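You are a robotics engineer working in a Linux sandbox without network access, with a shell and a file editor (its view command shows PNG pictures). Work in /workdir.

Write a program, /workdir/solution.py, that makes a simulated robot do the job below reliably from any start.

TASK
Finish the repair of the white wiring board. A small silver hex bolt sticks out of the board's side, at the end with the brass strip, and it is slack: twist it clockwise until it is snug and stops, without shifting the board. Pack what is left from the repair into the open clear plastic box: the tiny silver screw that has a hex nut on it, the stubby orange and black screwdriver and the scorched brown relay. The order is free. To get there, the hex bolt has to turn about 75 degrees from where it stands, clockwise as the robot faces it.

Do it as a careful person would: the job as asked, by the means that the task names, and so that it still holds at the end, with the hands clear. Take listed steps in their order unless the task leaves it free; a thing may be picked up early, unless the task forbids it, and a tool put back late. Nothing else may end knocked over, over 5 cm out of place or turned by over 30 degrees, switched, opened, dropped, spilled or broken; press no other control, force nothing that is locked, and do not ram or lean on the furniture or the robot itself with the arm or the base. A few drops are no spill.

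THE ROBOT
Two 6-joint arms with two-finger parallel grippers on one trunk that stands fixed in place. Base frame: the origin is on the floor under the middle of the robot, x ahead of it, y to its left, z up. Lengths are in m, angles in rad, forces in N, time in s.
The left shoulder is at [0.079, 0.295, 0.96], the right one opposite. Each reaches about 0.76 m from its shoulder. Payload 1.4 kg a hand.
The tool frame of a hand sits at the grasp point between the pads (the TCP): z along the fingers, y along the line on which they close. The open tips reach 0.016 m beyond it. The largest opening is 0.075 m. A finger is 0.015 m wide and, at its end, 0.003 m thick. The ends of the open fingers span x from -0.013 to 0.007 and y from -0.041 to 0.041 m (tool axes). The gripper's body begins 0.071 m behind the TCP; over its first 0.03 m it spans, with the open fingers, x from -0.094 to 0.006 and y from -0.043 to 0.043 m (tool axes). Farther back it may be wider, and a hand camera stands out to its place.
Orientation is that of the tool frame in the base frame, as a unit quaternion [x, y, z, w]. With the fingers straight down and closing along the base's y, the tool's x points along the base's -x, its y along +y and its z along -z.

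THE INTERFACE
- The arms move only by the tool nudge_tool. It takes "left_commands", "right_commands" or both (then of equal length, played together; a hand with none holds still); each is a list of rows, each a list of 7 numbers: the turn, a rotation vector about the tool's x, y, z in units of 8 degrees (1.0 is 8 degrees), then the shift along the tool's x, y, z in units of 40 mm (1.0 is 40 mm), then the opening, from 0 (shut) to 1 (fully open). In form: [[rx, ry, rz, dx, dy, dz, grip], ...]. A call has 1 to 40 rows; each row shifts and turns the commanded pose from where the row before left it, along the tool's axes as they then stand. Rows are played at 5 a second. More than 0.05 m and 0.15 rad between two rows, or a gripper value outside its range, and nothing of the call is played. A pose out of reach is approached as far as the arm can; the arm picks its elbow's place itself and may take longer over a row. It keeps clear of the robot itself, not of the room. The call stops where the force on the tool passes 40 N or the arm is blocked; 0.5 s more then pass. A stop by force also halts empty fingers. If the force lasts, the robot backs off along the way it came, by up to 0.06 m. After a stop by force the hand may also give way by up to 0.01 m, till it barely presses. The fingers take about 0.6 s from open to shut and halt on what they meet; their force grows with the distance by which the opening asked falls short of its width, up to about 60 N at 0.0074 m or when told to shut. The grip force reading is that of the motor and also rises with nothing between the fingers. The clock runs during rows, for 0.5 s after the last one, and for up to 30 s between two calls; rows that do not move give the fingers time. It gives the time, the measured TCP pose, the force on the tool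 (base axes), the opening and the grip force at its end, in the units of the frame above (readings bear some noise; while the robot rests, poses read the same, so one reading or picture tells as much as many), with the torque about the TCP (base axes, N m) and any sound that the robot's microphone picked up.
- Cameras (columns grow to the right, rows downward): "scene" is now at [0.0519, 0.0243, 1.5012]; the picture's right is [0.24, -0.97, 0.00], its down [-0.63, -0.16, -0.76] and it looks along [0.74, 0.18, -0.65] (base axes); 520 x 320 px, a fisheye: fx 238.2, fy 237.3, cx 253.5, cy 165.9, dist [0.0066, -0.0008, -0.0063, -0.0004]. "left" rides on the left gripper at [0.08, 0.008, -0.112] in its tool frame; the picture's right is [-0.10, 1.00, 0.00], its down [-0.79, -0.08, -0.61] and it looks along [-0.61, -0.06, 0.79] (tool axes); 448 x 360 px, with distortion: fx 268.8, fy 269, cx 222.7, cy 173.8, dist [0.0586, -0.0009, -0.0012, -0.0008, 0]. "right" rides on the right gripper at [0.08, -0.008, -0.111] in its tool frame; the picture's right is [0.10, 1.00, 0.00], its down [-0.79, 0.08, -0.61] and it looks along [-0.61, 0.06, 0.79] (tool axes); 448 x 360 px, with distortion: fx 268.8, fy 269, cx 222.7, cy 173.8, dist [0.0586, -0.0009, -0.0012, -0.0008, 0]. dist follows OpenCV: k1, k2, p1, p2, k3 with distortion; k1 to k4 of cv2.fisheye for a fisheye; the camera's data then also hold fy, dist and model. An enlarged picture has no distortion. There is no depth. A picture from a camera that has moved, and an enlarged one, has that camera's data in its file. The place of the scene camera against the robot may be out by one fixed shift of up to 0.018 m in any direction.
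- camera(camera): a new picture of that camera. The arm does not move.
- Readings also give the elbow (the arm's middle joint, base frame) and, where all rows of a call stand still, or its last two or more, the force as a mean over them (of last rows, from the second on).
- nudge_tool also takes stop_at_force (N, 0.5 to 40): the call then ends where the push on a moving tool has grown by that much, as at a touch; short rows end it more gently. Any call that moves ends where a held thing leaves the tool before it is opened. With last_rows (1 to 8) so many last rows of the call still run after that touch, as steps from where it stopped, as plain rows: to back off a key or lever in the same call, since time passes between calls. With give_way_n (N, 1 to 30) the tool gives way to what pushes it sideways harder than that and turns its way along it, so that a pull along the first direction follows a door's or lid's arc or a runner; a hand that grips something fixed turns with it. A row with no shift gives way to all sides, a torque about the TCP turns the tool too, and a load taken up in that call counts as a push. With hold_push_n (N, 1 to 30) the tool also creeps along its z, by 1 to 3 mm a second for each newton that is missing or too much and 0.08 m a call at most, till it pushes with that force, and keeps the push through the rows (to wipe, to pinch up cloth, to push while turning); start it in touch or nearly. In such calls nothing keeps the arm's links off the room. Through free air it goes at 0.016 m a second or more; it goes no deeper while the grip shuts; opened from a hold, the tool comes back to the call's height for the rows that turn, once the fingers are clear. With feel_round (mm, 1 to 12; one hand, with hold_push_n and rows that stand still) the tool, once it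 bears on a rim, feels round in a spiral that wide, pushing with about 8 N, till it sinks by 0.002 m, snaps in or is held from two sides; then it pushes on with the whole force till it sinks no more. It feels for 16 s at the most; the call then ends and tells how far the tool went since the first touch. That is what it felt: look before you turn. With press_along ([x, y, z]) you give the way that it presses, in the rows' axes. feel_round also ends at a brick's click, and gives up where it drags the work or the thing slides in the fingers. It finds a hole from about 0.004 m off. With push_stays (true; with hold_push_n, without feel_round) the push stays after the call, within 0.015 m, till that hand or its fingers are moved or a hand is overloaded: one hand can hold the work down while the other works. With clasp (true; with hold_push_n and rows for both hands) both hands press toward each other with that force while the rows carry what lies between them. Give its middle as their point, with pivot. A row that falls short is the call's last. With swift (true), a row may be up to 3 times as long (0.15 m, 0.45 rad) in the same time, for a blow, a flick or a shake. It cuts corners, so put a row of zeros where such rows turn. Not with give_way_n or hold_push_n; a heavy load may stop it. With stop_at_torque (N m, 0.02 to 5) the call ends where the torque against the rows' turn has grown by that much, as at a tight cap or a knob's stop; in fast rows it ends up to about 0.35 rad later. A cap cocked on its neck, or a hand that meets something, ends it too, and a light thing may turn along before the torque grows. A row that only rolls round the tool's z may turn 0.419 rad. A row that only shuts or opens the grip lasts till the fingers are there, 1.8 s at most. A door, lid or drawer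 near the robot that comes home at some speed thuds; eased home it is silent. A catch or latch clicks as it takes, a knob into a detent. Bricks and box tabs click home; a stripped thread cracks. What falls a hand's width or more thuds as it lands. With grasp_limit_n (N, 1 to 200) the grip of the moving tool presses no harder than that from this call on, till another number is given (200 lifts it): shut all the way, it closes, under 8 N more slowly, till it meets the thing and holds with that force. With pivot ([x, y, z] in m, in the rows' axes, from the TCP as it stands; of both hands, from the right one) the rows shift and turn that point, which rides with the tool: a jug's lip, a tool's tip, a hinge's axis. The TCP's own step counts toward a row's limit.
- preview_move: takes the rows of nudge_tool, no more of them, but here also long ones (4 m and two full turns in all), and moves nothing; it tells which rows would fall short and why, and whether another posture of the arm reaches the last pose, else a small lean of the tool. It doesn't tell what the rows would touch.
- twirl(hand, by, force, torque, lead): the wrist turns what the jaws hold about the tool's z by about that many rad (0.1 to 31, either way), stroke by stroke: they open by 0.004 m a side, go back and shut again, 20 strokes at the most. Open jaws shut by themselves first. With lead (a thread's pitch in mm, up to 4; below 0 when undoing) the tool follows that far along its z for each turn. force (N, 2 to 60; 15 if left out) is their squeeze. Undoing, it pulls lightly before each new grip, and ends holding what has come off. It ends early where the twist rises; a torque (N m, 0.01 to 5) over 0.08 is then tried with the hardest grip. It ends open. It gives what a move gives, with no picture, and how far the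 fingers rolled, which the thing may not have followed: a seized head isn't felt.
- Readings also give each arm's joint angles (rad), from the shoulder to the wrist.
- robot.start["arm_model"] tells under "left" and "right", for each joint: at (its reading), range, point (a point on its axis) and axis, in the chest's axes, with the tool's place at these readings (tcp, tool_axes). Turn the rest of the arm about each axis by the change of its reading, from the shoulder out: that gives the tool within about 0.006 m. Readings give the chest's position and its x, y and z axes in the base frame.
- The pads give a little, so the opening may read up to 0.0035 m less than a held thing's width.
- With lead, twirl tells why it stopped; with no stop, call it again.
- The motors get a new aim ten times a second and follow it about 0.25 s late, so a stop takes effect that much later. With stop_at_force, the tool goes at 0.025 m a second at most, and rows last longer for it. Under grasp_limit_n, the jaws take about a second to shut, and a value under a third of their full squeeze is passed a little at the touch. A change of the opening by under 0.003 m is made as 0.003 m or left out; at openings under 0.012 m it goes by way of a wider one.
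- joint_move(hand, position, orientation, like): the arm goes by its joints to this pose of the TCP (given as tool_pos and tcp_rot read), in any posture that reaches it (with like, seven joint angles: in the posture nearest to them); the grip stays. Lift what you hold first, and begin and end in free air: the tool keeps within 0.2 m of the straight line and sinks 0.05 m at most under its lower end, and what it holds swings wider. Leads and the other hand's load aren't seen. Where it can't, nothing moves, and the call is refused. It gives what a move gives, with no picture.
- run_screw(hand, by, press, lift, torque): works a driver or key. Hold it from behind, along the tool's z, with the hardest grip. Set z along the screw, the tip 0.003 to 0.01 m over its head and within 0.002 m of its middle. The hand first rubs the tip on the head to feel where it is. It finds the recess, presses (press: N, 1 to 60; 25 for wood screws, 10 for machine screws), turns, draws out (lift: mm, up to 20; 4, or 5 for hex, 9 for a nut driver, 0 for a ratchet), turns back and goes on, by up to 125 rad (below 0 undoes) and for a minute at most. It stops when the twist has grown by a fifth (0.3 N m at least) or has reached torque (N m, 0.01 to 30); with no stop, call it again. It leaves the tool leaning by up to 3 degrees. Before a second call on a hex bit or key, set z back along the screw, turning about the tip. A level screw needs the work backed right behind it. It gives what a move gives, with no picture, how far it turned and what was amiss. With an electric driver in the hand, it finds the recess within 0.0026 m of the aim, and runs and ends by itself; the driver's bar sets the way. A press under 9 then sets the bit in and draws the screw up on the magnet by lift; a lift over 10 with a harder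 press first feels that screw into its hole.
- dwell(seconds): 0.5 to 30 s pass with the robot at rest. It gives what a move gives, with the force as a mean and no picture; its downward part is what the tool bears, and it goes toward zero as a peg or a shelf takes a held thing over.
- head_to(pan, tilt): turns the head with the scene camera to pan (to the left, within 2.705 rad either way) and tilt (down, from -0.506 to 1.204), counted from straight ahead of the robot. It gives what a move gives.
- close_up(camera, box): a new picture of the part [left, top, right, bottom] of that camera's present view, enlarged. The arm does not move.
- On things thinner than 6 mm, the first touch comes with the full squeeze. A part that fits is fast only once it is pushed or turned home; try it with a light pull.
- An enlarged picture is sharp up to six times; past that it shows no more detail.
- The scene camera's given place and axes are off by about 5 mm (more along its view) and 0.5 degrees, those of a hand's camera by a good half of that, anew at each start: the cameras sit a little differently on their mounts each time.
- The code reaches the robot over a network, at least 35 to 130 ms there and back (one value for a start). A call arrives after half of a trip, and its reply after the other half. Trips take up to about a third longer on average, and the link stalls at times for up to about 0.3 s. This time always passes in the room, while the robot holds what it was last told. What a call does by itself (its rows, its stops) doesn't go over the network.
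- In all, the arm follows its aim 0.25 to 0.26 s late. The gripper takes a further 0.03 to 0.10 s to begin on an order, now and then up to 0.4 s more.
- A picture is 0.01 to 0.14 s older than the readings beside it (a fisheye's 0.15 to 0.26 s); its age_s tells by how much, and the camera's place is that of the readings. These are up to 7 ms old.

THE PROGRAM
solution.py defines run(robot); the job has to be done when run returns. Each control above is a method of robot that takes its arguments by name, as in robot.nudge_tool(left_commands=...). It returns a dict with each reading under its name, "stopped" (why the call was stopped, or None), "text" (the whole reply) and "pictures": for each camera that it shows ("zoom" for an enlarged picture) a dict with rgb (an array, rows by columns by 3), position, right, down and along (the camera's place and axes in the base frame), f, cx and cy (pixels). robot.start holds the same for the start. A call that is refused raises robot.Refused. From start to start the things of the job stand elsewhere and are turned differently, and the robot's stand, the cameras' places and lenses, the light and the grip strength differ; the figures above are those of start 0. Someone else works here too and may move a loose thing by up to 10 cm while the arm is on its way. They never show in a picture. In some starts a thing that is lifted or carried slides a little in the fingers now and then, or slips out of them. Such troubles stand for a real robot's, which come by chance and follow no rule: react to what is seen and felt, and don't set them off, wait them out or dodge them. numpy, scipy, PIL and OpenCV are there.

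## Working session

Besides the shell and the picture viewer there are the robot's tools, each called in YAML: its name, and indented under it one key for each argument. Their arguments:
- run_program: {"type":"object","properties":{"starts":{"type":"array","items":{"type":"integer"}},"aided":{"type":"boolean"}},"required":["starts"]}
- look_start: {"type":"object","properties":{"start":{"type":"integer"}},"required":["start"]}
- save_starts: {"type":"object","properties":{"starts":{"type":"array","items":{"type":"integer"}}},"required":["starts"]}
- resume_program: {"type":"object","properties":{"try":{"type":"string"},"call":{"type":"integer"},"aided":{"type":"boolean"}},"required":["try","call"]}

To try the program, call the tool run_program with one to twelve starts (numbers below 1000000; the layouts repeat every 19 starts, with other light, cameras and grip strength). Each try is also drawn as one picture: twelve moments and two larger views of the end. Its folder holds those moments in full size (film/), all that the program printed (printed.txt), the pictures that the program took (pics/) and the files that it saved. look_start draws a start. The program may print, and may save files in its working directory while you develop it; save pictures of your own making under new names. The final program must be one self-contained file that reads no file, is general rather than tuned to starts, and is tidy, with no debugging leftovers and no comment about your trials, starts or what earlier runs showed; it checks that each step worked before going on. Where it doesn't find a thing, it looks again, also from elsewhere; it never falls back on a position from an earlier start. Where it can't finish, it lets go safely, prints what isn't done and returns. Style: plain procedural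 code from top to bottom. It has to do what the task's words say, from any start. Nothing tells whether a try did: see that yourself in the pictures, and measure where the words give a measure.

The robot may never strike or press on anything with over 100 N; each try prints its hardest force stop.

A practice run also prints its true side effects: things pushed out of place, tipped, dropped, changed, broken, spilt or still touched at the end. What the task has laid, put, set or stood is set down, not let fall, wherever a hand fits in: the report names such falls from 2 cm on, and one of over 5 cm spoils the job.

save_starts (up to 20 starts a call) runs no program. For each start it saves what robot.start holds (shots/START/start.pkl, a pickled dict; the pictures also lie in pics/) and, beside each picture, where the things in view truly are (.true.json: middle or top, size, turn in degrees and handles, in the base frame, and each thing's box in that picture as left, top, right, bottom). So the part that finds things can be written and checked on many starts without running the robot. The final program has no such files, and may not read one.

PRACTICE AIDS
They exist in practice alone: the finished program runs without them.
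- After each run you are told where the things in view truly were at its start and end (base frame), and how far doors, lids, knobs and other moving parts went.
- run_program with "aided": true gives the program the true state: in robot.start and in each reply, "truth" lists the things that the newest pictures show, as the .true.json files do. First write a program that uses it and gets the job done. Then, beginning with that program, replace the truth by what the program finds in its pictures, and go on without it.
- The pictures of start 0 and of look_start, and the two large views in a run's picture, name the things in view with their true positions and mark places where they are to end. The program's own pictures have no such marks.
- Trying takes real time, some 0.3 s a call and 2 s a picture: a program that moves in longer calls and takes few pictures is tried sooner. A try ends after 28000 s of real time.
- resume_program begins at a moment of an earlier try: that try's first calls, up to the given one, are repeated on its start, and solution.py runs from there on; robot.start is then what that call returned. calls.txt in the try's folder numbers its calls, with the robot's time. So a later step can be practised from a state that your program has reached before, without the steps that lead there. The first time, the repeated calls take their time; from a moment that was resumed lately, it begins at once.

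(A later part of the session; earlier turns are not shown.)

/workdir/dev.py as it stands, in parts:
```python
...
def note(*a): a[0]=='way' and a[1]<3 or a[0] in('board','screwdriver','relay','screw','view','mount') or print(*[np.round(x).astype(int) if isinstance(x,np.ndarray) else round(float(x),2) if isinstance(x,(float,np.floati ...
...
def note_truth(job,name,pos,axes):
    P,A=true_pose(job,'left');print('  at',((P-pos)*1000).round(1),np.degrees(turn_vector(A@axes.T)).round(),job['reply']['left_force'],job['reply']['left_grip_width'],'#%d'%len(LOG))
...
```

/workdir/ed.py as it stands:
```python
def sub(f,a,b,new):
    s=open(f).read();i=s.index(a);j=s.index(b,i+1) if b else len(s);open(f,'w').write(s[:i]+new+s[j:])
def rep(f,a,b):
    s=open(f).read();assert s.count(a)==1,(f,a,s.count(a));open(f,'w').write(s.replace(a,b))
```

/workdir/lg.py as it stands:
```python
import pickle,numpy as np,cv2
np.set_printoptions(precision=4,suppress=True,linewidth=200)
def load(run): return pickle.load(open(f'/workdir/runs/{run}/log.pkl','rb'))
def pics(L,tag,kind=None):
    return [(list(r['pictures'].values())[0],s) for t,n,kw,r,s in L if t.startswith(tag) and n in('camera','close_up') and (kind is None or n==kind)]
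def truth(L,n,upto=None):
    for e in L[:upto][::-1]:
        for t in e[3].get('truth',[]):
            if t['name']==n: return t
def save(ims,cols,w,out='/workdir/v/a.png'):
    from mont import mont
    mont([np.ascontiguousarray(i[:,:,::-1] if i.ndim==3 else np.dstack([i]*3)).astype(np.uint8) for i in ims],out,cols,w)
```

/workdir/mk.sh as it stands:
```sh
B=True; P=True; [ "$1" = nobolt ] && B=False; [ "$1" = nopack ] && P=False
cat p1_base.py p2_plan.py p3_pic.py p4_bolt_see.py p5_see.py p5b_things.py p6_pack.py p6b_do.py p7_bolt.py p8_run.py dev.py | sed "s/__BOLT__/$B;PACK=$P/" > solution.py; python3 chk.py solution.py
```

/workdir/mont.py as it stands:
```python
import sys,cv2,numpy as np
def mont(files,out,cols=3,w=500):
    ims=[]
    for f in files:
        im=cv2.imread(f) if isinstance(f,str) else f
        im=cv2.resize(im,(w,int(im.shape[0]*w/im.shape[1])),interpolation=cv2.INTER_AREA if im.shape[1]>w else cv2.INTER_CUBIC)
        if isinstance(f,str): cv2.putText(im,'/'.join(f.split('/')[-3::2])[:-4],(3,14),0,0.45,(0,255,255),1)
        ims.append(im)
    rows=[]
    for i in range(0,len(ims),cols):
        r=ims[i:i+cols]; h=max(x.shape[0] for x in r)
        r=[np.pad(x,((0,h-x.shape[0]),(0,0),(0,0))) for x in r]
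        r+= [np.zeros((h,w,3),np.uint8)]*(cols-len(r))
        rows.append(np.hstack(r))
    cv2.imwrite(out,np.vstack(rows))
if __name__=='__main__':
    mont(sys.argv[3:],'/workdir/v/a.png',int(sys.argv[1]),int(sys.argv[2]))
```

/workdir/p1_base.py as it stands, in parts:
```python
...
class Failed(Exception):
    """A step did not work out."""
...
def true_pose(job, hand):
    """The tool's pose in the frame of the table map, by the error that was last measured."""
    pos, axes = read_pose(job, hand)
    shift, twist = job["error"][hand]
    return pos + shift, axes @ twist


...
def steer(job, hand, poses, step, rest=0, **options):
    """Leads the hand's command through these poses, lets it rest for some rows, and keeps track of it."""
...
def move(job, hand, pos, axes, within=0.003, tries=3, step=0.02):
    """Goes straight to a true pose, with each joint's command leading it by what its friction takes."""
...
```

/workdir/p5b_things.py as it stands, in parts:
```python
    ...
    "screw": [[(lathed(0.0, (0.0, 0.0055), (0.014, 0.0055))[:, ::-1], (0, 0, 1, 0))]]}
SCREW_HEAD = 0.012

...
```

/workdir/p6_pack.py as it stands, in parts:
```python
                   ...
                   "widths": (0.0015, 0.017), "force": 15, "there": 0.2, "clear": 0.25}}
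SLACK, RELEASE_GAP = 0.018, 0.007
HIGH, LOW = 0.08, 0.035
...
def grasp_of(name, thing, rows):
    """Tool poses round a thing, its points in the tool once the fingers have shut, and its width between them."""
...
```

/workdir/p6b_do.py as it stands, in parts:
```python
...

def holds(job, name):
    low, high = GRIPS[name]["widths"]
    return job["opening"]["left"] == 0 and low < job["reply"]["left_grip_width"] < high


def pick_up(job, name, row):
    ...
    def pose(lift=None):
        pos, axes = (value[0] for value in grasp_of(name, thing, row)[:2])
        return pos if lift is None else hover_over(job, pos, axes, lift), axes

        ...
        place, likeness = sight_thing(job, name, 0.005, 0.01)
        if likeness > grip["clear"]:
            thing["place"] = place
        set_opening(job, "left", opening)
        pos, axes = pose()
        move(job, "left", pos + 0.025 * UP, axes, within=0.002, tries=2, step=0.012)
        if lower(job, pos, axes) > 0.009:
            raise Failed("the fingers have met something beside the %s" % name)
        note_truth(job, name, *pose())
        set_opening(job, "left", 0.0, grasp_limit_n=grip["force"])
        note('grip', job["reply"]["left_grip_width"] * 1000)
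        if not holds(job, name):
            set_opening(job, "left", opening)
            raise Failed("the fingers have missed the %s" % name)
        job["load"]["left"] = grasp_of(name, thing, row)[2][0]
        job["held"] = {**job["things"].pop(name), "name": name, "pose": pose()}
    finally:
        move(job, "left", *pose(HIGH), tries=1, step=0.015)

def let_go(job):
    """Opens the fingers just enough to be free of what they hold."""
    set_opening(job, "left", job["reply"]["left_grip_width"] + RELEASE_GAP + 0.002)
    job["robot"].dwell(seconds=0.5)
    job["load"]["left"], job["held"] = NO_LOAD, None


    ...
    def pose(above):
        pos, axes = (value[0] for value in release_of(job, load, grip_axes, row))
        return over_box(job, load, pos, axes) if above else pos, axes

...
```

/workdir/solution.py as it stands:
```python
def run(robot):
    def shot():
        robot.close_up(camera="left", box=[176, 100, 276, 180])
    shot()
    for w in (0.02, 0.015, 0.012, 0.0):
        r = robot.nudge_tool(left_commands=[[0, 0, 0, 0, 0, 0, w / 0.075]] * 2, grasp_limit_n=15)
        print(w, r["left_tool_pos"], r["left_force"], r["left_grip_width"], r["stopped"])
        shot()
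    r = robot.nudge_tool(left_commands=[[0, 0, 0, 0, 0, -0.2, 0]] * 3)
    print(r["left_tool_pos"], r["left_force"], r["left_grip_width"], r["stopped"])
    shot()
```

resume_program:
  try: "016_start7"
  call: 99

```text
start 7: the program ran to its end; ended at 230 s after 11 calls; force stops 0; side effects: none; picture: runs/017_start7/film.png
truly, at the start (base frame, m): hex bolt middle [0.334, 0.091, 0.714], turned to 75.0 degrees (shut 0.0, open 1800.0); spare screw with nut middle [0.245, 0.367, 0.712], turned -176.0 degrees; lidded parts box middle [0.369, 0.403, 0.735], turned -32.0 degrees; stubby screwdriver middle [0.279, 0.541, 0.721], turned -123.0 degrees; scorched relay middle [0.366, 0.571, 0.716], turned 113.0 degrees; plug-in relay middle [0.416, 0.097, 0.767], turned -136.0 degrees; plug-in relay middle [0.433, 0.113, 0.767], turned -136.0 degrees; ninth front relay base middle [0.416, 0.097, 0.739], slid to 0.0 (shut 0.0, open 0.0); yellow wire length middle [0.457, 0.04, 0.757], turned to 0.0 degrees (shut 0.0, open 110.0); plug-in relay middle [0.449, 0.13, 0.767], turned -136.0 degrees; yellow wire length middle [0.442, 0.064, 0.744], turned to -0.0 degrees (shut 0.0, open 110.0); eighth front relay base middle [0.432, 0.113, 0.739], slid to 0.0 (shut 0.0, open 0.0); yellow wire length middle [0.487, 0.023, 0.767], turned to 0.0 degrees (shut 0.0, open 110.0); black wire length middle [0.459, 0.081, 0.744], turned to -0.1 degrees (shut 0.0, open 110.0); black wire length middle [0.473, 0.056, 0.753], turned to -0.0 degrees (shut 0.0, open 110.0); black wire length middle [0.456, 0.062, 0.734], turned to 0.0 degrees (shut 0.0, open 110.0)
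truly, at the end (base frame, m): hex bolt middle [0.334, 0.091, 0.714], turned to 75.0 degrees (shut 0.0, open 1800.0); spare screw with nut middle [0.242, 0.365, 0.711], turned 112.0 degrees; lidded parts box middle [0.375, 0.399, 0.735], turned -33.0 degrees; stubby screwdriver middle [0.391, 0.395, 0.725], turned 138.0 degrees; scorched relay middle [0.351, 0.411, 0.727], turned 26.0 degrees; white wire length middle [0.447, 0.274, 0.707], turned to -0.0 degrees (shut 0.0, open 110.0); yellow wire length middle [0.446, 0.259, 0.707], turned to -0.0 degrees (shut 0.0, open 110.0); white wire length middle [0.47, 0.298, 0.711], turned to 0.0 degrees (shut 0.0, open 110.0); yellow wire length middle [0.466, 0.284, 0.715], turned to 0.0 degrees (shut 0.0, open 110.0); yellow wire length middle [0.452, 0.252, 0.709], turned to -0.0 degrees (shut 0.0, open 110.0); half-connected wire middle [0.471, 0.28, 0.723], turned -136.0 degrees; half-connected wire middle [0.479, 0.274, 0.732], turned -136.0 degrees; blue wire length middle [0.466, 0.253, 0.725], turned to 0.0 degrees (shut 0.0, open 110.0); half-connected wire middle [0.485, 0.286, 0.729], turned -136.0 degrees; half-connected wire middle [0.493, 0.294, 0.731], turned -136.0 degrees; half-connected wire middle [0.5, 0.308, 0.725], turned -136.0 degrees
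truly, parts that move: hex bolt turns from 0 (shut) to 1800 (open) degrees: 75 at the start, 75 to 75 on the way, 75 at the end; ninth front relay base slides from 0 (shut) to 0 (open) mm: 0 at the start, 0 to 0 on the way, 0 at the end; yellow wire length turns from 0 (shut) to 110 (open) degrees: 0 at the start, 0 to 0 on the way, 0 at the end; yellow wire length turns from 0 (shut) to 110 (open) degrees: -0 at the start, -0 to -0 on the way, -0 at the end; eighth front relay base slides from 0 (shut) to 0 (open) mm: 0 at the start, 0 to 0 on the way, 0 at the end; yellow wire length turns from 0 (shut) to 110 (open) degrees: 0 at the start, 0 to 0 on the way, 0 at the end; black wire length turns from 0 (shut) to 110 (open) degrees: -0.1 at the start, -0.1 to -0.1 on the way, -0.1 at the end; black wire length turns from 0 (shut) to 110 (open) degrees: -0 at the start, -0 to -0 on the way, -0 at the end
0.02 [0.2471, 0.3709, 0.7261] [-0.7, -0.3, -0.8] 0.0212 None
0.015 [0.2472, 0.3707, 0.7261] [0.5, -0.1, -2.4] 0.0152 None
0.012 [0.2472, 0.3707, 0.7261] [0.4, 0.3, -0.8] 0.0124 None
0.0 [0.2528, 0.3735, 0.7298] [1.2, -0.4, 1.7] 0.0 None
[0.2477, 0.3722, 0.7497] [1.3, 1.0, -2.8] 0.0 None
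```

```bash
cd /workdir && ls runs/017_start7/pics && python3 mont.py 3 448 $(ls runs/017_start7/pics/*.png | tail -6)
```

```text
127_zoom.json
127_zoom.png
129_zoom.json
129_zoom.png
131_zoom.json
131_zoom.png
133_zoom.json
133_zoom.png
135_zoom.json
135_zoom.png
137_zoom.json
137_zoom.png
```

View /workdir/v/a.png

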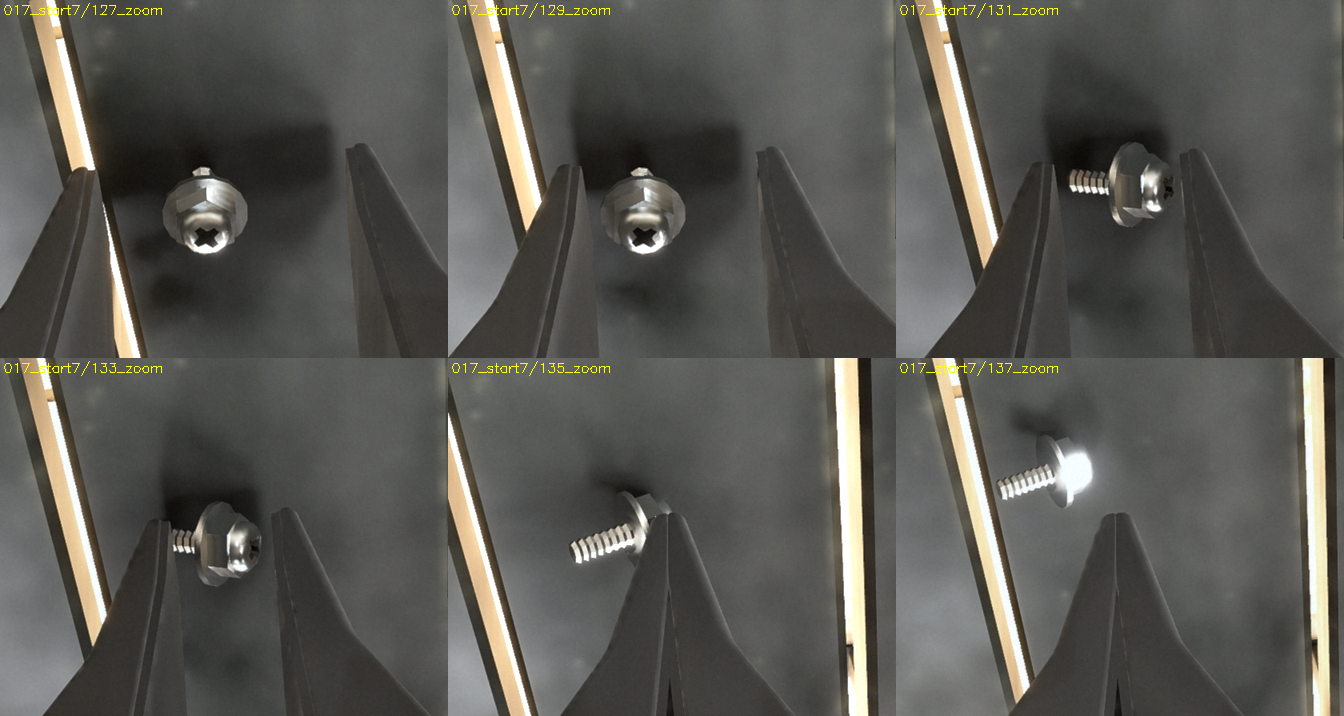

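```bash
cd /workdir && cat > t35.py <<'EOF'
import pickle,glob,numpy as np,sys
from lg import load
np.set_printoptions(precision=0,suppress=True,linewidth=220)
def f(x): return ' '.join('%4d'%round(v*1000) for v in x)
for run in sys.argv[1:]:
    M=pickle.load(open('runs/%s/moves.pkl'%run,'rb'));L=load(run)
    grips=[i for i,e in enumerate(L) if e[2].get('grasp_limit_n') and 'left_commands' in e[2]]
    for g in grips:
        print(run,g,L[g][2]['grasp_limit_n'],np.round(np.array(L[g][3]['left_joint angles'])[[1,3]]*57.3))
        for i,h,res,step,lead,err in M:
            if g-5<=i<g: print('  ',i,'res',f(res),'| step',f(step[:4]),'| lead',f(lead[:4]),'| err',f(err[:4]),'| lag',f((lead-err)[:4]))
EOF
python3 t35.py 016_start7 016_start18 016_start12 016_start5 016_start15
```

```text
016_start7 32 60 [55. 86.]
   29 res    1    2    1 | step    4   33    0  -27 | lead    0   10   -1   -5 | err   -1   -5    2   -8 | lag    0   15   -3    3
   30 res   -1   -1   -1 | step    1    5   -2    8 | lead    0   15   -3    3 | err    0    3    1    1 | lag    0   12   -4    2
   31 res    1    1    0 | step    0   55    3  -63 | lead    0   12   -4   -5 | err    1    0   -2   -5 | lag    0   12   -2    0
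016_start7 67 25 [50. 94.]
   65 res    2    1    0 | step   -3   37    2  -31 | lead   -3   14   -2   -5 | err   -2    2   -4   -3 | lag   -1   11    1   -2
   66 res    1    1    0 | step    2   56   13  -64 | lead   -1   11    3   -5 | err    0   -2    6  -10 | lag   -1   14   -3    5
016_start7 100 15 [ 22. 150.]
   97 res    0   -1   -1 | step   39    9   47  -84 | lead    1    8    3   -5 | err   -8    5    1   -7 | lag    9    3    2    2
   98 res   -4   -1   -1 | step    8  119    9 -127 | lead    9    8    3   -5 | err    3    4    5    1 | lag    7    4   -2   -6
   99 res    2    1    1 | step   -3   -4   -5   -1 | lead    7  -14   -3   -6 | err    5   -7    2   -8 | lag    2   -7   -5    1
016_start7 123 15 [ 24. 151.]
   121 res    0   -1    0 | step    4   42   11  -47 | lead    3    8    3   -5 | err    3    1   -1   -1 | lag    0    7    4   -4
   122 res   -1    1   -1 | step   -3  125   10 -134 | lead    0    8    4   -5 | err    0    1    6   -6 | lag    0    7   -2    1
016_start18 33 60 [57. 80.]
   30 res   -3    0   -1 | step   11   47  -18  -13 | lead    6   15   -3   -5 | err    0   -1    9   -2 | lag    6   16  -12   -3
   31 res    1    0   -1 | step    0    1   -9    2 | lead    6   16  -12   -3 | err    0    4   -4    0 | lag    6   12   -8   -2
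   32 res    0    1    0 | step    0   49   13  -62 | lead    6   12    3   -5 | err    2   -3    6   -5 | lag    4   15   -3    0
016_start18 69 25 [67. 61.]
   66 res    0   -1    0 | step    6   18   25  -42 | lead    4   13    3   -5 | err   -2    1   -2    0 | lag    6   13    5   -5
   67 res   -3    2   -3 | step    2   50    6  -55 | lead    6   13    5   -5 | err    3    5    2    4 | lag    2    7    2   -9
   68 res    0    2   -2 | step   -3   -5   -2   -4 | lead    2  -14    2   -9 | err    2    4    2   -6 | lag    0  -18    0   -3
016_start18 102 15 [48. 98.]
   99 res   -1    1   -1 | step    3   26    8  -22 | lead    3    8    7   -5 | err    0   -4   11  -10 | lag    2   12   -4    5
   100 res   -2    0   -2 | step    0   66   -3  -59 | lead    2   12   -4   -5 | err   -3    8   -3    6 | lag    5    5   -1  -11
   101 res    2    0   -1 | step    3   -8    3   -6 | lead    5  -14   -1  -11 | err    1    7   -8   -1 | lag    4  -21    7  -10
016_start12 51 60 [68. 57.]
   48 res   -2    1   -3 | step   -5   34   -8   17 | lead   -2   16   -5    3 | err    1   -3   17  -12 | lag   -3   18  -22   15
   49 res    1    0    0 | step   -1    3  -17   12 | lead   -3   18  -22   15 | err   -1    6  -12    8 | lag   -2   12  -10    7
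   50 res    0   -1    0 | step    1   40   24  -66 | lead   -2   12    3   -5 | err   -2    0   -1    0 | lag   -1   12    4   -5
016_start12 89 25 [72. 51.]
   86 res   -3    0   -3 | step   -2   36  -13    1 | lead   -1   21  -10    7 | err    0   -5   20  -11 | lag   -1   26  -30   19
   87 res   -1    0   -1 | step    0    5  -20   11 | lead   -1   26  -30   19 | err   -1    3   -3    7 | lag    0   23  -28   12
   88 res   -2    1   -1 | step    1   46    7  -60 | lead    0   23    3   -5 | err    1   -4   13   -4 | lag   -1   28  -10   -1
016_start12 126 15 [ 46. 103.]
   123 res    2    0    0 | step   -1   26   16  -26 | lead   -1    8    3   -5 | err    1   -6   10  -20 | lag   -2   14   -7   15
   124 res   -3    1   -2 | step   -1    6  -10   20 | lead   -2   14   -7   15 | err    1    5    3    5 | lag   -3    9  -10   10
   125 res    1   -1    0 | step   -1   59    5  -76 | lead   -3    9    3   -5 | err   -1   -1    1   -4 | lag   -2   11    2   -1
016_start5 32 60 [69. 56.]
   30 res    0    0    1 | step    8   26    3  -10 | lead    4   10    6   -5 | err    1    0   -4    4 | lag    3   10   11   -9
   31 res    1    0    1 | step   -1   46   15  -62 | lead    3   10   11   -9 | err    1    0   -6    5 | lag    2    9   16  -14
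016_start5 70 25 [78. 47.]
   66 res    2    0    2 | step   -1   58   20  -91 | lead    3    9    3  -13 | err    1   10  -26   15 | lag    2    0   29  -28
   67 res   -1    0   -5 | step   -1  -10   26  -15 | lead    2  -14   29  -25 | err    0    7    6  -10 | lag    2  -21   23  -15
   68 res    3    0    3 | step    0   52  -23  -32 | lead    2    8   -3  -15 | err    0    7  -21    8 | lag    2    1   18  -23
   69 res    3   -1    3 | step    0   -7   21   -8 | lead    2  -14   18  -23 | err    0    5  -15    1 | lag    2  -19   34  -24
016_start5 106 15 [59. 77.]
   103 res    3    0    1 | step   -2   14   30  -41 | lead   -2    8    6   -5 | err    0    8  -21   12 | lag   -2    0   27  -17
   104 res   -3    0   -4 | step    0   -8   21  -12 | lead   -2  -14   27  -17 | err    0    4   11   -8 | lag   -2  -18   16   -9
   105 res    0    0    1 | step    0   50   -5  -52 | lead   -2    8   -3   -9 | err    0    1   -5    7 | lag   -2    7    2  -15
016_start15 32 60 [ 48. 101.]
   29 res    0   -2    0 | step  -12   31    7  -30 | lead   -6   12    3   -5 | err   -3    1    1    4 | lag   -3   10    2   -9
   30 res    0   -1   -1 | step    3   -1   -1   -4 | lead   -3   10    2   -9 | err   -2    3    1    0 | lag   -1    7    0  -10
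   31 res    1    2   -1 | step    2   62    3  -70 | lead   -1    8    0  -10 | err   -1    4   -4   -5 | lag    0    4    4   -5
016_start15 64 25 [ 46. 101.]
   61 res    0    0   -1 | step   -3   33    1  -23 | lead   -5    8    2   -5 | err    0    3   -2   -1 | lag   -6    5    3   -4
   62 res    2    3    1 | step    0   58   12  -71 | lead   -6    8    3   -5 | err    0    1   -9    1 | lag   -6    7   12   -6
   63 res    0    0   -1 | step    0   -1    9   -1 | lead   -6    7   12   -6 | err    0    2    1   -2 | lag   -5    6   11   -5
016_start15 99 15 [ 25. 145.]
   96 res   -1   -3   -1 | step    1   50   14  -55 | lead    1    8    9   -5 | err   -2    1    9   -3 | lag    3    7    0   -2
   97 res    0    0   -1 | step    2   -1   -9    3 | lead    3    7   -3   -2 | err    2    8   -4    0 | lag    1   -1    1   -2
   98 res    0    1   -1 | step   -2  105   15 -123 | lead    1    8    3   -5 | err    1    6   -1   -8 | lag    0    2    4    3
```

```bash
cd /workdir && cat mk.sh && python3 - <<'EOF'
from ed import *
rep('p5b_things.py','SCREW_HEAD = 0.012','SCREW_HEAD = 0.009')
rep('p6b_do.py','''def holds(job, name):''','''def centre_fingers(job, pos):
    """Shifts the hand along its closing line onto a true place, so that both fingers will touch at once."""
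    for _ in range(6):
        at, axes = true_pose(job, "left")
        aside = (pos - at) @ axes[:, 1]
        if abs(aside) < 0.0009:
            break
        command, command_axes = job["command"]["left"]
        steer(job, "left", [(command + aside * axes[:, 1], command_axes)], 0.008, rest=4)


def holds(job, name):''')
sub('p6b_do.py','''        note_truth(job, name, *pose())
        set_opening(job, "left", 0.0''','''def let_go''','''        centre_fingers(job, pos)
        note_truth(job, name, *pose())
        width = set_opening(job, "left", 0.0, grasp_limit_n=grip["force"])
        note('grip', width * 1000)
        if not holds(job, name) or width < THIN_GRIP and job["tries"][name] < 3:
            raise Failed("the fingers have no firm hold of the %s" % name)
        job["load"]["left"] = grasp_of(name, thing, row)[2][0]
        job["held"] = {**job["things"].pop(name), "name": name, "pose": pose()}
    finally:
        if not job["held"]:
            set_opening(job, "left", opening)
        move(job, "left", *pose(HIGH), tries=1, step=0.015)


''')
rep('p6_pack.py','SLACK, RELEASE_GAP = 0.018, 0.007','SLACK, RELEASE_GAP, THIN_GRIP = 0.018, 0.007, 0.007')
EOF
cat > topple.py <<'EOF'

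# dev: screw only; topple it on the first try
_centre=centre_fingers;_pick=pick_next
def centre_fingers(job,pos):
    if job['tries']['screw']>1 or job.get('toppled'): return _centre(job,pos)
    job['toppled']=1;at,axes=true_pose(job,'left');_centre(job,pos+0.005*axes[:,1]);set_opening(job,'left',0.015,grasp_limit_n=7);job['robot'].dwell(seconds=1)
    job['robot'].close_up(camera="left", box=[176, 100, 276, 180]);raise Failed('toppled')
def pick_next(job,names):
    job['tries']['relay']=job['tries']['screwdriver']=6
    if 'screw' in names: _pick(job,['screw'])
_set=set_opening
def set_opening(job,hand,width,**k):
    if width==0: job['robot'].close_up(camera="left", box=[176, 100, 276, 180])
    w=_set(job,hand,width,**k)
    if width==0: job['robot'].close_up(camera="left", box=[176, 100, 276, 180])
    return w
EOF
sh mk.sh nobolt; cat topple.py >> solution.py; python3 -c "import solution"
```

```text
B=True; P=True; [ "$1" = nobolt ] && B=False; [ "$1" = nopack ] && P=False
cat p1_base.py p2_plan.py p3_pic.py p4_bolt_see.py p5_see.py p5b_things.py p6_pack.py p6b_do.py p7_bolt.py p8_run.py dev.py | sed "s/__BOLT__/$B;PACK=$P/" > solution.py; python3 chk.py solution.py
unused ['NM', 'VERB', 'tag'] 1653 lines
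```

run_program:
  starts: [3,13,17,8]

```text
start 3: the program ran to its end; ended at 236 s after 122 calls; force stops 0; side effects: none; picture: runs/018_start3/film.png
truly, at the start (base frame, m): hex bolt middle [0.398, 0.091, 0.714], turned to 75.0 degrees (shut 0.0, open 1800.0); spare screw with nut middle [0.257, 0.462, 0.712], turned 79.0 degrees; lidded parts box middle [0.449, 0.331, 0.735], turned -168.0 degrees; stubby screwdriver middle [0.36, 0.506, 0.721], turned 162.0 degrees; scorched relay middle [0.465, 0.567, 0.716], turned 109.0 degrees; white wire length middle [0.524, 0.264, 0.707], turned to -0.0 degrees (shut 0.0, open 110.0); yellow wire length middle [0.522, 0.25, 0.707], turned to -0.0 degrees (shut 0.0, open 110.0); half-connected wire middle [0.549, 0.269, 0.723], turned -140.0 degrees; half-connected wire middle [0.556, 0.262, 0.732], turned -140.0 degrees; blue wire length middle [0.541, 0.242, 0.725], turned to 0.0 degrees (shut 0.0, open 110.0); yellow wire length middle [0.527, 0.242, 0.709], turned to -0.0 degrees (shut 0.0, open 110.0); yellow wire length middle [0.544, 0.273, 0.715], turned to 0.0 degrees (shut 0.0, open 110.0); yellow wire length middle [0.544, 0.234, 0.725], turned to 0.0 degrees (shut 0.0, open 110.0); white wire length middle [0.549, 0.287, 0.711], turned to 0.0 degrees (shut 0.0, open 110.0); half-connected wire middle [0.563, 0.274, 0.729], turned -140.0 degrees; half-connected wire middle [0.571, 0.282, 0.731], turned -140.0 degrees
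truly, at the end (base frame, m): hex bolt middle [0.398, 0.091, 0.714], turned to 75.0 degrees (shut 0.0, open 1800.0); spare screw with nut middle [0.256, 0.47, 0.71], turned -57.0 degrees; lidded parts box middle [0.449, 0.331, 0.735], turned -168.0 degrees; stubby screwdriver middle [0.36, 0.506, 0.721], turned 162.0 degrees; scorched relay middle [0.465, 0.567, 0.716], turned 109.0 degrees; lid middle [0.109, 0.627, 0.723], turned 130.0 degrees; cross-head screwdriver middle [0.084, 0.858, 0.719], turned 130.0 degrees
truly, parts that move: hex bolt turns from 0 (shut) to 1800 (open) degrees: 75 at the start, 75 to 75 on the way, 75 at the end; white wire length turns from 0 (shut) to 110 (open) degrees: -0 at the start, -0 to -0 on the way, -0 at the end; yellow wire length turns from 0 (shut) to 110 (open) degrees: -0 at the start, -0 to -0 on the way, -0 at the end; blue wire length turns from 0 (shut) to 110 (open) degrees: 0 at the start, 0 to 0 on the way, 0 at the end; yellow wire length turns from 0 (shut) to 110 (open) degrees: -0 at the start, -0 to -0 on the way, -0 at the end; yellow wire length turns from 0 (shut) to 110 (open) degrees: 0 at the start, 0 to 0 on the way, 0 at the end; yellow wire length turns from 0 (shut) to 110 (open) degrees: 0 at the start, 0 to 0 on the way, 0 at the end; white wire length turns from 0 (shut) to 110 (open) degrees: 0 at the start, 0 to 0 on the way, 0 at the end
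survey -25.22 [387  78  40] box [446 319  12] 0.65
things screwdriver [381 487 167] 0.78 relay [462 558 296] 0.75 screw [255 451   0] 0.62
grasp plan screw [ 0 -8  0  0  1 11] 0.14
locate [98 98 98] [-3 -5 -1] [-1 -2  1]
 saw 0.57 [-4  5  0]
locate [98 98 98] [-1 -6 -2] [-1 -2  1]
 saw 0.43 [1 0 0]
Trying again, as toppled
survey -25.22 [387  78  40] box [445 319  13] 0.64
things screwdriver [380 487 167] 0.78 relay [461 558 296] 0.76 screw [253 459   0] 0.28
grasp plan screw [ 0  1  0  0  0 11] 0.04
locate [93 93 93] [ 1 -9 -1] [-1 -2  1]
 saw 0.0 [0 0 0]
Trying again, as the screw is no longer where it was
survey -25.22 [387  78  40] box [445 319  13] 0.64
things screwdriver [380 487 167] 0.78 relay [462 557 296] 0.75 screw [253 459   0] 0.27
grasp plan screw [ 0  2  0  0  0 11] 0.04
locate [91 91 91] [ 2 -9 -1] [-1 -2  1]
 saw 0.0 [0 0 0]
Trying again, as the screw is no longer where it was
survey -25.22 [386  78  40] box [445 319  13] 0.64
things screwdriver [380 487 167] 0.78 relay [461 557 296] 0.75 screw [253 459   0] 0.29
grasp plan screw [ 0  0  0  0  0 11] 0.04
locate [95 95 95] [ 1 -9 -1] [-1 -2  1]
 saw 0.0 [0 0 0]
Trying again, as the screw is no longer where it was
survey -25.22 [387  78  40] box [445 319  13] 0.64
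things screwdriver [380 487 167] 0.78 relay [461 557 296] 0.76 screw [253 459   0] 0.28
grasp plan screw [ 0  0  0  0  0 11] 0.04
locate [94 94 94] [  3 -12   0] [-1 -1  1]
 saw 0.0 [0 0 0]
Trying again, as the screw is no longer where it was
survey -25.22 [387  78  40] box [445 319  13] 0.64
things screwdriver [380 487 167] 0.78 relay [462 558 296] 0.75 screw [253 459   0] 0.28
grasp plan screw [ 0 -2  0  0 -1 11] 0.04
locate [94 94 94] [  2 -10  -1] [-1 -2  1]
 saw 0.0 [0 0 0]
Trying again, as the screw is no longer where it was
survey -25.22 [386  78  40] box [445 319  13] 0.64
things screwdriver [380 487 167] 0.78 relay [461 558 296] 0.76 screw [253 459   0] 0.28
survey -25.22 [387  78  40] box [445 319  13] 0.64
things screwdriver [380 488 167] 0.78 relay [462 558 296] 0.75 screw [253 459   0] 0.28
Not done: the screwdriver is not in the box; the relay is not in the box; the screw is not in the box; the bolt is not known to be snug, it has turned by 0 degrees.
real s 628 {'nudge': 445, 'close': 61, 'head_': 3, 'dwell': 39}

start 13: the program ran to its end; ended at 163 s after 94 calls; force stops 0; side effects: none; picture: runs/018_start13/film.png
truly, at the start (base frame, m): hex bolt middle [0.339, 0.098, 0.714], turned to 75.0 degrees (shut 0.0, open 1800.0); spare screw with nut middle [0.212, 0.466, 0.712], turned 27.0 degrees; lidded parts box middle [0.351, 0.392, 0.735], turned 38.0 degrees; stubby screwdriver middle [0.267, 0.55, 0.721], turned -36.0 degrees; scorched relay middle [0.381, 0.578, 0.716], turned 112.0 degrees; plug-in relay middle [0.421, 0.102, 0.767], turned -137.0 degrees; plug-in relay middle [0.438, 0.118, 0.767], turned -137.0 degrees; ninth front relay base middle [0.421, 0.103, 0.739], slid to 0.0 (shut 0.0, open 0.0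); yellow wire length middle [0.461, 0.045, 0.757], turned to 0.0 degrees (shut 0.0, open 110.0); yellow wire length middle [0.447, 0.069, 0.744], turned to -0.0 degrees (shut 0.0, open 110.0); plug-in relay middle [0.455, 0.134, 0.767], turned -137.0 degrees; eighth front relay base middle [0.438, 0.118, 0.739], slid to 0.0 (shut 0.0, open 0.0); yellow wire length middle [0.491, 0.027, 0.767], turned to 0.0 degrees (shut 0.0, open 110.0); black wire length middle [0.478, 0.06, 0.753], turned to -0.0 degrees (shut 0.0, open 110.0); black wire length middle [0.464, 0.085, 0.744], turned to -0.1 degrees (shut 0.0, open 110.0); black wire length middle [0.47, 0.091, 0.744], turned to -0.0 degrees (shut 0.0, open 110.0)
truly, at the end (base frame, m): hex bolt middle [0.339, 0.098, 0.714], turned to 75.0 degrees (shut 0.0, open 1800.0); spare screw with nut middle [0.313, 0.361, 0.713], turned 91.0 degrees; lidded parts box middle [0.351, 0.392, 0.735], turned 38.0 degrees; stubby screwdriver middle [0.267, 0.55, 0.721], turned -36.0 degrees; scorched relay middle [0.381, 0.578, 0.716], turned 112.0 degrees; lid middle [0.022, 0.618, 0.723], turned 133.0 degrees; tester dial middle [0.202, 0.793, 0.757], turned to 0.0 degrees (shut 0.0, open 80.0); plug-in relay middle [0.132, 0.859, 0.718], turned 93.0 degrees; tester relay base middle [0.262, 0.778, 0.76], slid to 0.0 (shut 0.0, open 0.0); nine volt battery middle [0.254, 0.839, 0.773], turned 133.0 degrees; relay tester middle [0.271, 0.77, 0.726], turned 133.0 degrees; plug-in relay middle [0.158, 0.887, 0.718], turned 93.0 degrees
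truly, parts that move: hex bolt turns from 0 (shut) to 1800 (open) degrees: 75 at the start, 75 to 75 on the way, 75 at the end; ninth front relay base slides from 0 (shut) to 0 (open) mm: 0 at the start, 0 to 0 on the way, 0 at the end; yellow wire length turns from 0 (shut) to 110 (open) degrees: 0 at the start, 0 to 0 on the way, 0 at the end; yellow wire length turns from 0 (shut) to 110 (open) degrees: -0 at the start, -0 to -0 on the way, -0 at the end; eighth front relay base slides from 0 (shut) to 0 (open) mm: 0 at the start, 0 to 0 on the way, 0 at the end; yellow wire length turns from 0 (shut) to 110 (open) degrees: 0 at the start, 0 to 0 on the way, 0 at the end; black wire length turns from 0 (shut) to 110 (open) degrees: -0 at the start, -0 to -0 on the way, -0 at the end; black wire length turns from 0 (shut) to 110 (open) degrees: -0.1 at the start, -0.1 to -0.1 on the way, -0.1 at the end
survey -21.41 [334  95  43] box [356 388  39] 0.63
things screwdriver [256 564 318] 0.74 relay [386 577 297] 0.77 screw [219 466   0] 0.69
grasp plan screw [ 0  1  0  0  0 11] 0.04
locate [92 92 92] [ 2 -3 -2] [-4  1  3]
 saw 0.69 [-9 11  0]
locate [95 95 95] [ 3 -4 -2] [-4  1  3]
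 saw 0.52 [-2  1  0]
Trying again, as toppled
survey -21.41 [334  95  43] box [356 389  39] 0.65
things screwdriver [255 563 320] 0.74 relay [386 578 296] 0.76
locate [88 88 89] [13 -4  7] [-2  0  3]
 saw 0.43
grasp plan screw [ 0  0  0  0 -1 11] 0.04
locate [91 91 91] [ 10 -12  -2] [-4  1  3]
 saw 0.35 [-1 -1  0]
locate [94 95 95] [ 10 -12  -2] [-4  1  3]
 saw 0.38 [-1  1  0]
  at [-0.7 -0.1 -1.2] [-0.  0.  0.] [0.8, -0.5, 2.2] 0.03 #62
grip 12.4
release plan [-51   2   3   1   0   0] 0.02
locate [84 84 84] [ 5 -4  1] [-2  3  3]
 saw 0.68 [-2  0 -2]
release plan [-51   2   3  -2   0   0] 0.02 0.02
locate [95 95 95] [ 6 -7  2] [-3  3  2]
 saw 0.46 [0 3 0]
  at [-0.8 -0.5 -0.7] [ 0. -0. -0.] [-0.2, 0.8, 1.6] 0.0124 #74
  at [-1.1 -0.  -1. ] [ 0. -0.  0.] [0.7, -0.2, 2.2] 0.0213 #76
survey -21.41 [334  95  43] box [356 388  39] 0.64
things screwdriver [256 564 319] 0.74 relay [385 578 300] 0.76
survey -21.41 [334  94  43] box [356 388  39] 0.64
things screwdriver [256 564 318] 0.74 relay [386 579 295] 0.76
Not done: the screwdriver is not in the box; the relay is not in the box; the bolt is not known to be snug, it has turned by 0 degrees.
real s 444 {'nudge': 342, 'close': 37, 'head_': 4, 'dwell': 10}

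start 17: the program ran to its end; ended at 229 s after 116 calls; force stops 0; side effects: none; picture: runs/018_start17/film.png
truly, at the start (base frame, m): hex bolt middle [0.376, 0.093, 0.714], turned to 75.0 degrees (shut 0.0, open 1800.0); spare screw with nut middle [0.282, 0.425, 0.712], turned -160.0 degrees; lidded parts box middle [0.413, 0.351, 0.735], turned 8.0 degrees; stubby screwdriver middle [0.31, 0.523, 0.721], turned -1.0 degrees; scorched relay middle [0.394, 0.574, 0.716], turned 115.0 degrees; white wire length middle [0.483, 0.279, 0.707], turned to -0.0 degrees (shut 0.0, open 110.0); half-connected wire middle [0.515, 0.28, 0.732], turned -134.0 degrees; yellow wire length middle [0.483, 0.264, 0.707], turned to -0.0 degrees (shut 0.0, open 110.0); blue wire length middle [0.502, 0.258, 0.725], turned to 0.0 degrees (shut 0.0, open 110.0); half-connected wire middle [0.507, 0.285, 0.723], turned -134.0 degrees; yellow wire length middle [0.489, 0.257, 0.709], turned to -0.0 degrees (shut 0.0, open 110.0); yellow wire length middle [0.506, 0.25, 0.725], turned to 0.0 degrees (shut 0.0, open 110.0); yellow wire length middle [0.502, 0.289, 0.715], turned to 0.0 degrees (shut 0.0, open 110.0); plug-in relay middle [0.473, 0.118, 0.767], turned -134.0 degrees; plug-in relay middle [0.489, 0.135, 0.767], turned -134.0 degrees; plug-in relay middle [0.457, 0.101, 0.767], turned -134.0 degrees
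truly, at the end (base frame, m): hex bolt middle [0.376, 0.093, 0.714], turned to 75.0 degrees (shut 0.0, open 1800.0); spare screw with nut middle [0.364, 0.339, 0.713], turned -166.0 degrees; lidded parts box middle [0.413, 0.351, 0.735], turned 8.0 degrees; stubby screwdriver middle [0.31, 0.523, 0.721], turned -1.0 degrees; scorched relay middle [0.394, 0.574, 0.716], turned 115.0 degrees; lid middle [0.033, 0.597, 0.723], turned 136.0 degrees; tester dial middle [0.205, 0.78, 0.757], turned to 0.0 degrees (shut 0.0, open 80.0); plug-in relay middle [0.132, 0.843, 0.718], turned 96.0 degrees; nine volt battery middle [0.062, 0.924, 0.715], turned 140.0 degrees; tester relay base middle [0.266, 0.769, 0.76], slid to 0.0 (shut 0.0, open 0.0); plug-in relay middle [0.157, 0.872, 0.718], turned 96.0 degrees; spares tray middle [0.123, 0.906, 0.717], turned 136.0 degrees; nine volt battery middle [0.255, 0.829, 0.773], turned 136.0 degrees
truly, parts that move: hex bolt turns from 0 (shut) to 1800 (open) degrees: 75 at the start, 75 to 75 on the way, 75 at the end; white wire length turns from 0 (shut) to 110 (open) degrees: -0 at the start, -0 to -0 on the way, -0 at the end; yellow wire length turns from 0 (shut) to 110 (open) degrees: -0 at the start, -0 to -0 on the way, -0 at the end; blue wire length turns from 0 (shut) to 110 (open) degrees: 0 at the start, 0 to 0 on the way, 0 at the end; yellow wire length turns from 0 (shut) to 110 (open) degrees: -0 at the start, -0 to -0 on the way, -0 at the end; yellow wire length turns from 0 (shut) to 110 (open) degrees: 0 at the start, 0 to 0 on the way, 0 at the end; yellow wire length turns from 0 (shut) to 110 (open) degrees: 0 at the start, 0 to 0 on the way, 0 at the end; yellow wire length turns from 0 (shut) to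 110 (open) degrees: 0 at the start, 0 to 0 on the way, 0 at the end
survey -3.83 [360  89  46] box [403 351   9] 0.63
things screwdriver [275 525  -7] 0.73 relay [379 576 303] 0.8 screw [272 426   0] 0.74
grasp plan screw [ 0 45  0  0  1 11] 0.11
locate [99 99 99] [-5 -2  1] [ 1 -2 -1]
 saw 0.55 [ 6 -5  0]
locate [99 98 98] [-5 -2  1] [ 1 -2 -1]
 saw 0.0 [0 0 0]
Trying again, as the screw is no longer where it was
survey -3.83 [360  89  46] box [403 351   9] 0.63
things screwdriver [275 525  -7] 0.73 relay [380 577 301] 0.8 screw [272 426   0] 0.74
grasp plan screw [ 0 40  0  0  0 11] 0.11
locate [100 100 100] [-5 -1  1] [ 1 -2  0]
 saw 0.68 [ 6 -5  0]
locate [101 101 101] [-6 -1  1] [ 1 -2 -1]
 saw 0.0 [0 0 0]
Trying again, as the screw is no longer where it was
survey -3.83 [360  89  46] box [403 351   9] 0.63
things screwdriver [275 525  -7] 0.73 relay [380 577 303] 0.8 screw [272 426   0] 0.74
grasp plan screw [ 0 39  0  0  0 11] 0.06
locate [102 102 102] [-8  2  1] [ 1 -2 -1]
 saw 0.69 [ 3 -2  0]
locate [101 101 101] [-9  2  1] [ 1 -2 -1]
 saw 0.0 [0 0 0]
Trying again, as the screw is no longer where it was
survey -3.83 [360  89  46] box [403 351   9] 0.63
things screwdriver [275 525  -7] 0.73 relay [379 577 303] 0.8 screw [272 426   0] 0.74
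grasp plan screw [ 0  6 -2  0  1 11] 0.11
locate [101 101 101] [-9  3  1] [ 0 -2 -1]
 saw 0.69 [ 1 -1  0]
locate [101 101 101] [-9  2  1] [ 0 -2 -1]
 saw 0.55 [0 0 0]
  at [-0.8 -0.7 -0.8] [-0.  0. -0.] [-0.9, -0.7, 2.2] 0.0291 #84
grip 9.2
release plan [-51  -3   3   2   1   0] 0.02
locate [84 84 84] [-9  3  1] [ 0 -3 -1]
 saw 0.86 [-2  1  0]
release plan [-50   0   3   0   1   0] 0.02 0.02
locate [89 89 89] [-8  1  1] [ 0 -2 -1]
 saw 0.47 [2 1 0]
  at [0.7 0.2 0.5] [ 0. -0.  0.] [0.5, -0.3, 1.8] 0.009 #96
  at [1.  0.3 0. ] [ 0. -0.  0.] [-0.6, -0.3, 2.0] 0.0182 #98
survey -3.83 [360  89  46] box [403 351   9] 0.6
things screwdriver [275 525  -7] 0.73 relay [380 577 303] 0.8
survey -3.83 [360  89  46] box [403 351   9] 0.6
things screwdriver [275 525  -7] 0.73 relay [379 576 303] 0.8
Not done: the screwdriver is not in the box; the relay is not in the box; the bolt is not known to be snug, it has turned by 0 degrees.
real s 597 {'nudge': 445, 'close': 60, 'head_': 3, 'dwell': 16}

start 8: the program ran to its end; ended at 286 s after 121 calls; force stops 0; side effects: none; picture: runs/018_start8/film.png
truly, at the start (base frame, m): hex bolt middle [0.307, -0.147, 0.714], turned to 75.0 degrees (shut 0.0, open 1800.0); spare screw with nut middle [0.453, 0.172, 0.712], turned -98.0 degrees; lidded parts box middle [0.521, 0.018, 0.735], turned 96.0 degrees; stubby screwdriver middle [0.528, 0.234, 0.721], turned 153.0 degrees; scorched relay middle [0.658, 0.183, 0.716], turned 70.0 degrees; plug-in relay middle [0.371, -0.199, 0.767], turned -179.0 degrees; plug-in relay middle [0.394, -0.198, 0.767], turned -179.0 degrees; plug-in relay middle [0.418, -0.197, 0.767], turned -179.0 degrees; ninth front relay base middle [0.371, -0.198, 0.739], slid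 to 0.0 (shut 0.0, open 0.0); eighth front relay base middle [0.394, -0.198, 0.739], slid to 0.0 (shut 0.0, open 0.0); yellow wire length middle [0.368, -0.24, 0.744], turned to -0.0 degrees (shut 0.0, open 110.0); seventh front relay base middle [0.418, -0.197, 0.739], slid to 0.0 (shut 0.0, open 0.0); yellow wire length middle [0.362, -0.268, 0.757], turned to 0.0 degrees (shut 0.0, open 110.0); black wire length middle [0.391, -0.24, 0.744], turned to -0.1 degrees (shut 0.0, open 110.0); black wire length middle [0.4, -0.239, 0.744], turned to -0.0 degrees (shut 0.0, open 110.0); black wire length middle [0.385, -0.267, 0.753], turned to -0.0 degrees (shut 0.0, open 110.0)
truly, at the end (base frame, m): spare screw with nut middle [0.455, 0.175, 0.709], turned -65.0 degrees; lidded parts box middle [0.521, 0.018, 0.735], turned 96.0 degrees; stubby screwdriver middle [0.528, 0.234, 0.721], turned 153.0 degrees; scorched relay middle [0.658, 0.183, 0.716], turned 70.0 degrees
truly, parts that move: hex bolt turns from 0 (shut) to 1800 (open) degrees: 75 at the start, 75 to 75 on the way, 75 at the end; ninth front relay base slides from 0 (shut) to 0 (open) mm: 0 at the start, 0 to 0 on the way, 0 at the end; eighth front relay base slides from 0 (shut) to 0 (open) mm: 0 at the start, 0 to 0 on the way, 0 at the end; yellow wire length turns from 0 (shut) to 110 (open) degrees: -0 at the start, -0 to -0 on the way, -0 at the end; seventh front relay base slides from 0 (shut) to 0 (open) mm: 0 at the start, 0 to 0 on the way, 0 at the end; yellow wire length turns from 0 (shut) to 110 (open) degrees: 0 at the start, 0 to 0 on the way, 0 at the end; black wire length turns from 0 (shut) to 110 (open) degrees: -0.1 at the start, -0.1 to -0.1 on the way, -0.1 at the end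; black wire length turns from 0 (shut) to 110 (open) degrees: -0 at the start, -0 to -0 on the way, -0 at the end
survey -19.4 [ 302 -153    1] box [521   9  97] 0.57
things screwdriver [548 212 157] 0.76 relay [657 176 257] 0.73 screw [453 161   0] 0.8
grasp plan screw [ 0 -7  0  0  1 11] 0.08
locate [93 93 93] [ 2 -2 -3] [ 0 -2  2]
 saw 0.74 [1 6 0]
locate [97 97 97] [ 2 -3 -4] [ 0 -2  2]
 saw 0.39 [0 3 0]
Trying again, as toppled
survey -19.4 [ 302 -153    1] box [521   9  97] 0.57
things screwdriver [549 212 157] 0.76 relay [657 176 257] 0.74
locate [92 92 92] [ 0 -5 -3] [1 0 2]
 saw 0
locate [84 84 84] [ 0 -9 -3] [1 0 2]
 saw 0
locate [86 86 86] [ 1 -5 -4] [1 0 2]
 saw 0
locate [93 93 93] [ 1 -8 -1] [1 0 2]
 saw 0.39
grasp plan screw [ 0 -7  0  0  0 11] 0.1
locate [97 97 97] [  2 -10  -4] [ 0 -2  2]
 saw 0.0 [0 0 0]
Trying again, as the screw is no longer where it was
survey -19.4 [ 302 -153    1] box [521   9  97] 0.57
things screwdriver [548 212 157] 0.76 relay [657 176 256] 0.73
locate [88 88 88] [ 1 -5 -3] [1 0 2]
 saw 0
locate [90 90 90] [-2 -6 -1] [-1 -2  2]
 saw 0.3
grasp plan screw [ 0 -6  0  0  1 11] 0.08
locate [93 93 93] [  1 -10  -2] [ 0 -1  2]
 saw 0.0 [0 0 0]
Trying again, as the screw is no longer where it was
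survey -19.4 [ 302 -153    1] box [521   9  97] 0.57
things screwdriver [549 212 157] 0.76 relay [657 176 256] 0.74
locate [96 96 96] [-2 -6 -1] [-1 -1  2]
 saw 0.29
grasp plan screw [ 0 -5  0  0  1 11] 0.08
locate [95 95 95] [  1 -11  -3] [ 0 -2  2]
 saw 0.0 [0 0 0]
Trying again, as the screw is no longer where it was
survey -19.4 [ 302 -153    1] box [521   9  97] 0.57
things screwdriver [548 212 157] 0.76 relay [657 175 254] 0.73
survey -19.4 [ 302 -153    1] box [521   9  97] 0.57
things screwdriver [549 212 157] 0.76 relay [657 176 257] 0.74
Not done: the screwdriver is not in the box; the relay is not in the box; the screw is not in the box; the bolt is not known to be snug, it has turned by 0 degrees.
real s 557 {'nudge': 404, 'close': 51, 'head_': 2, 'dwell': 20}
```

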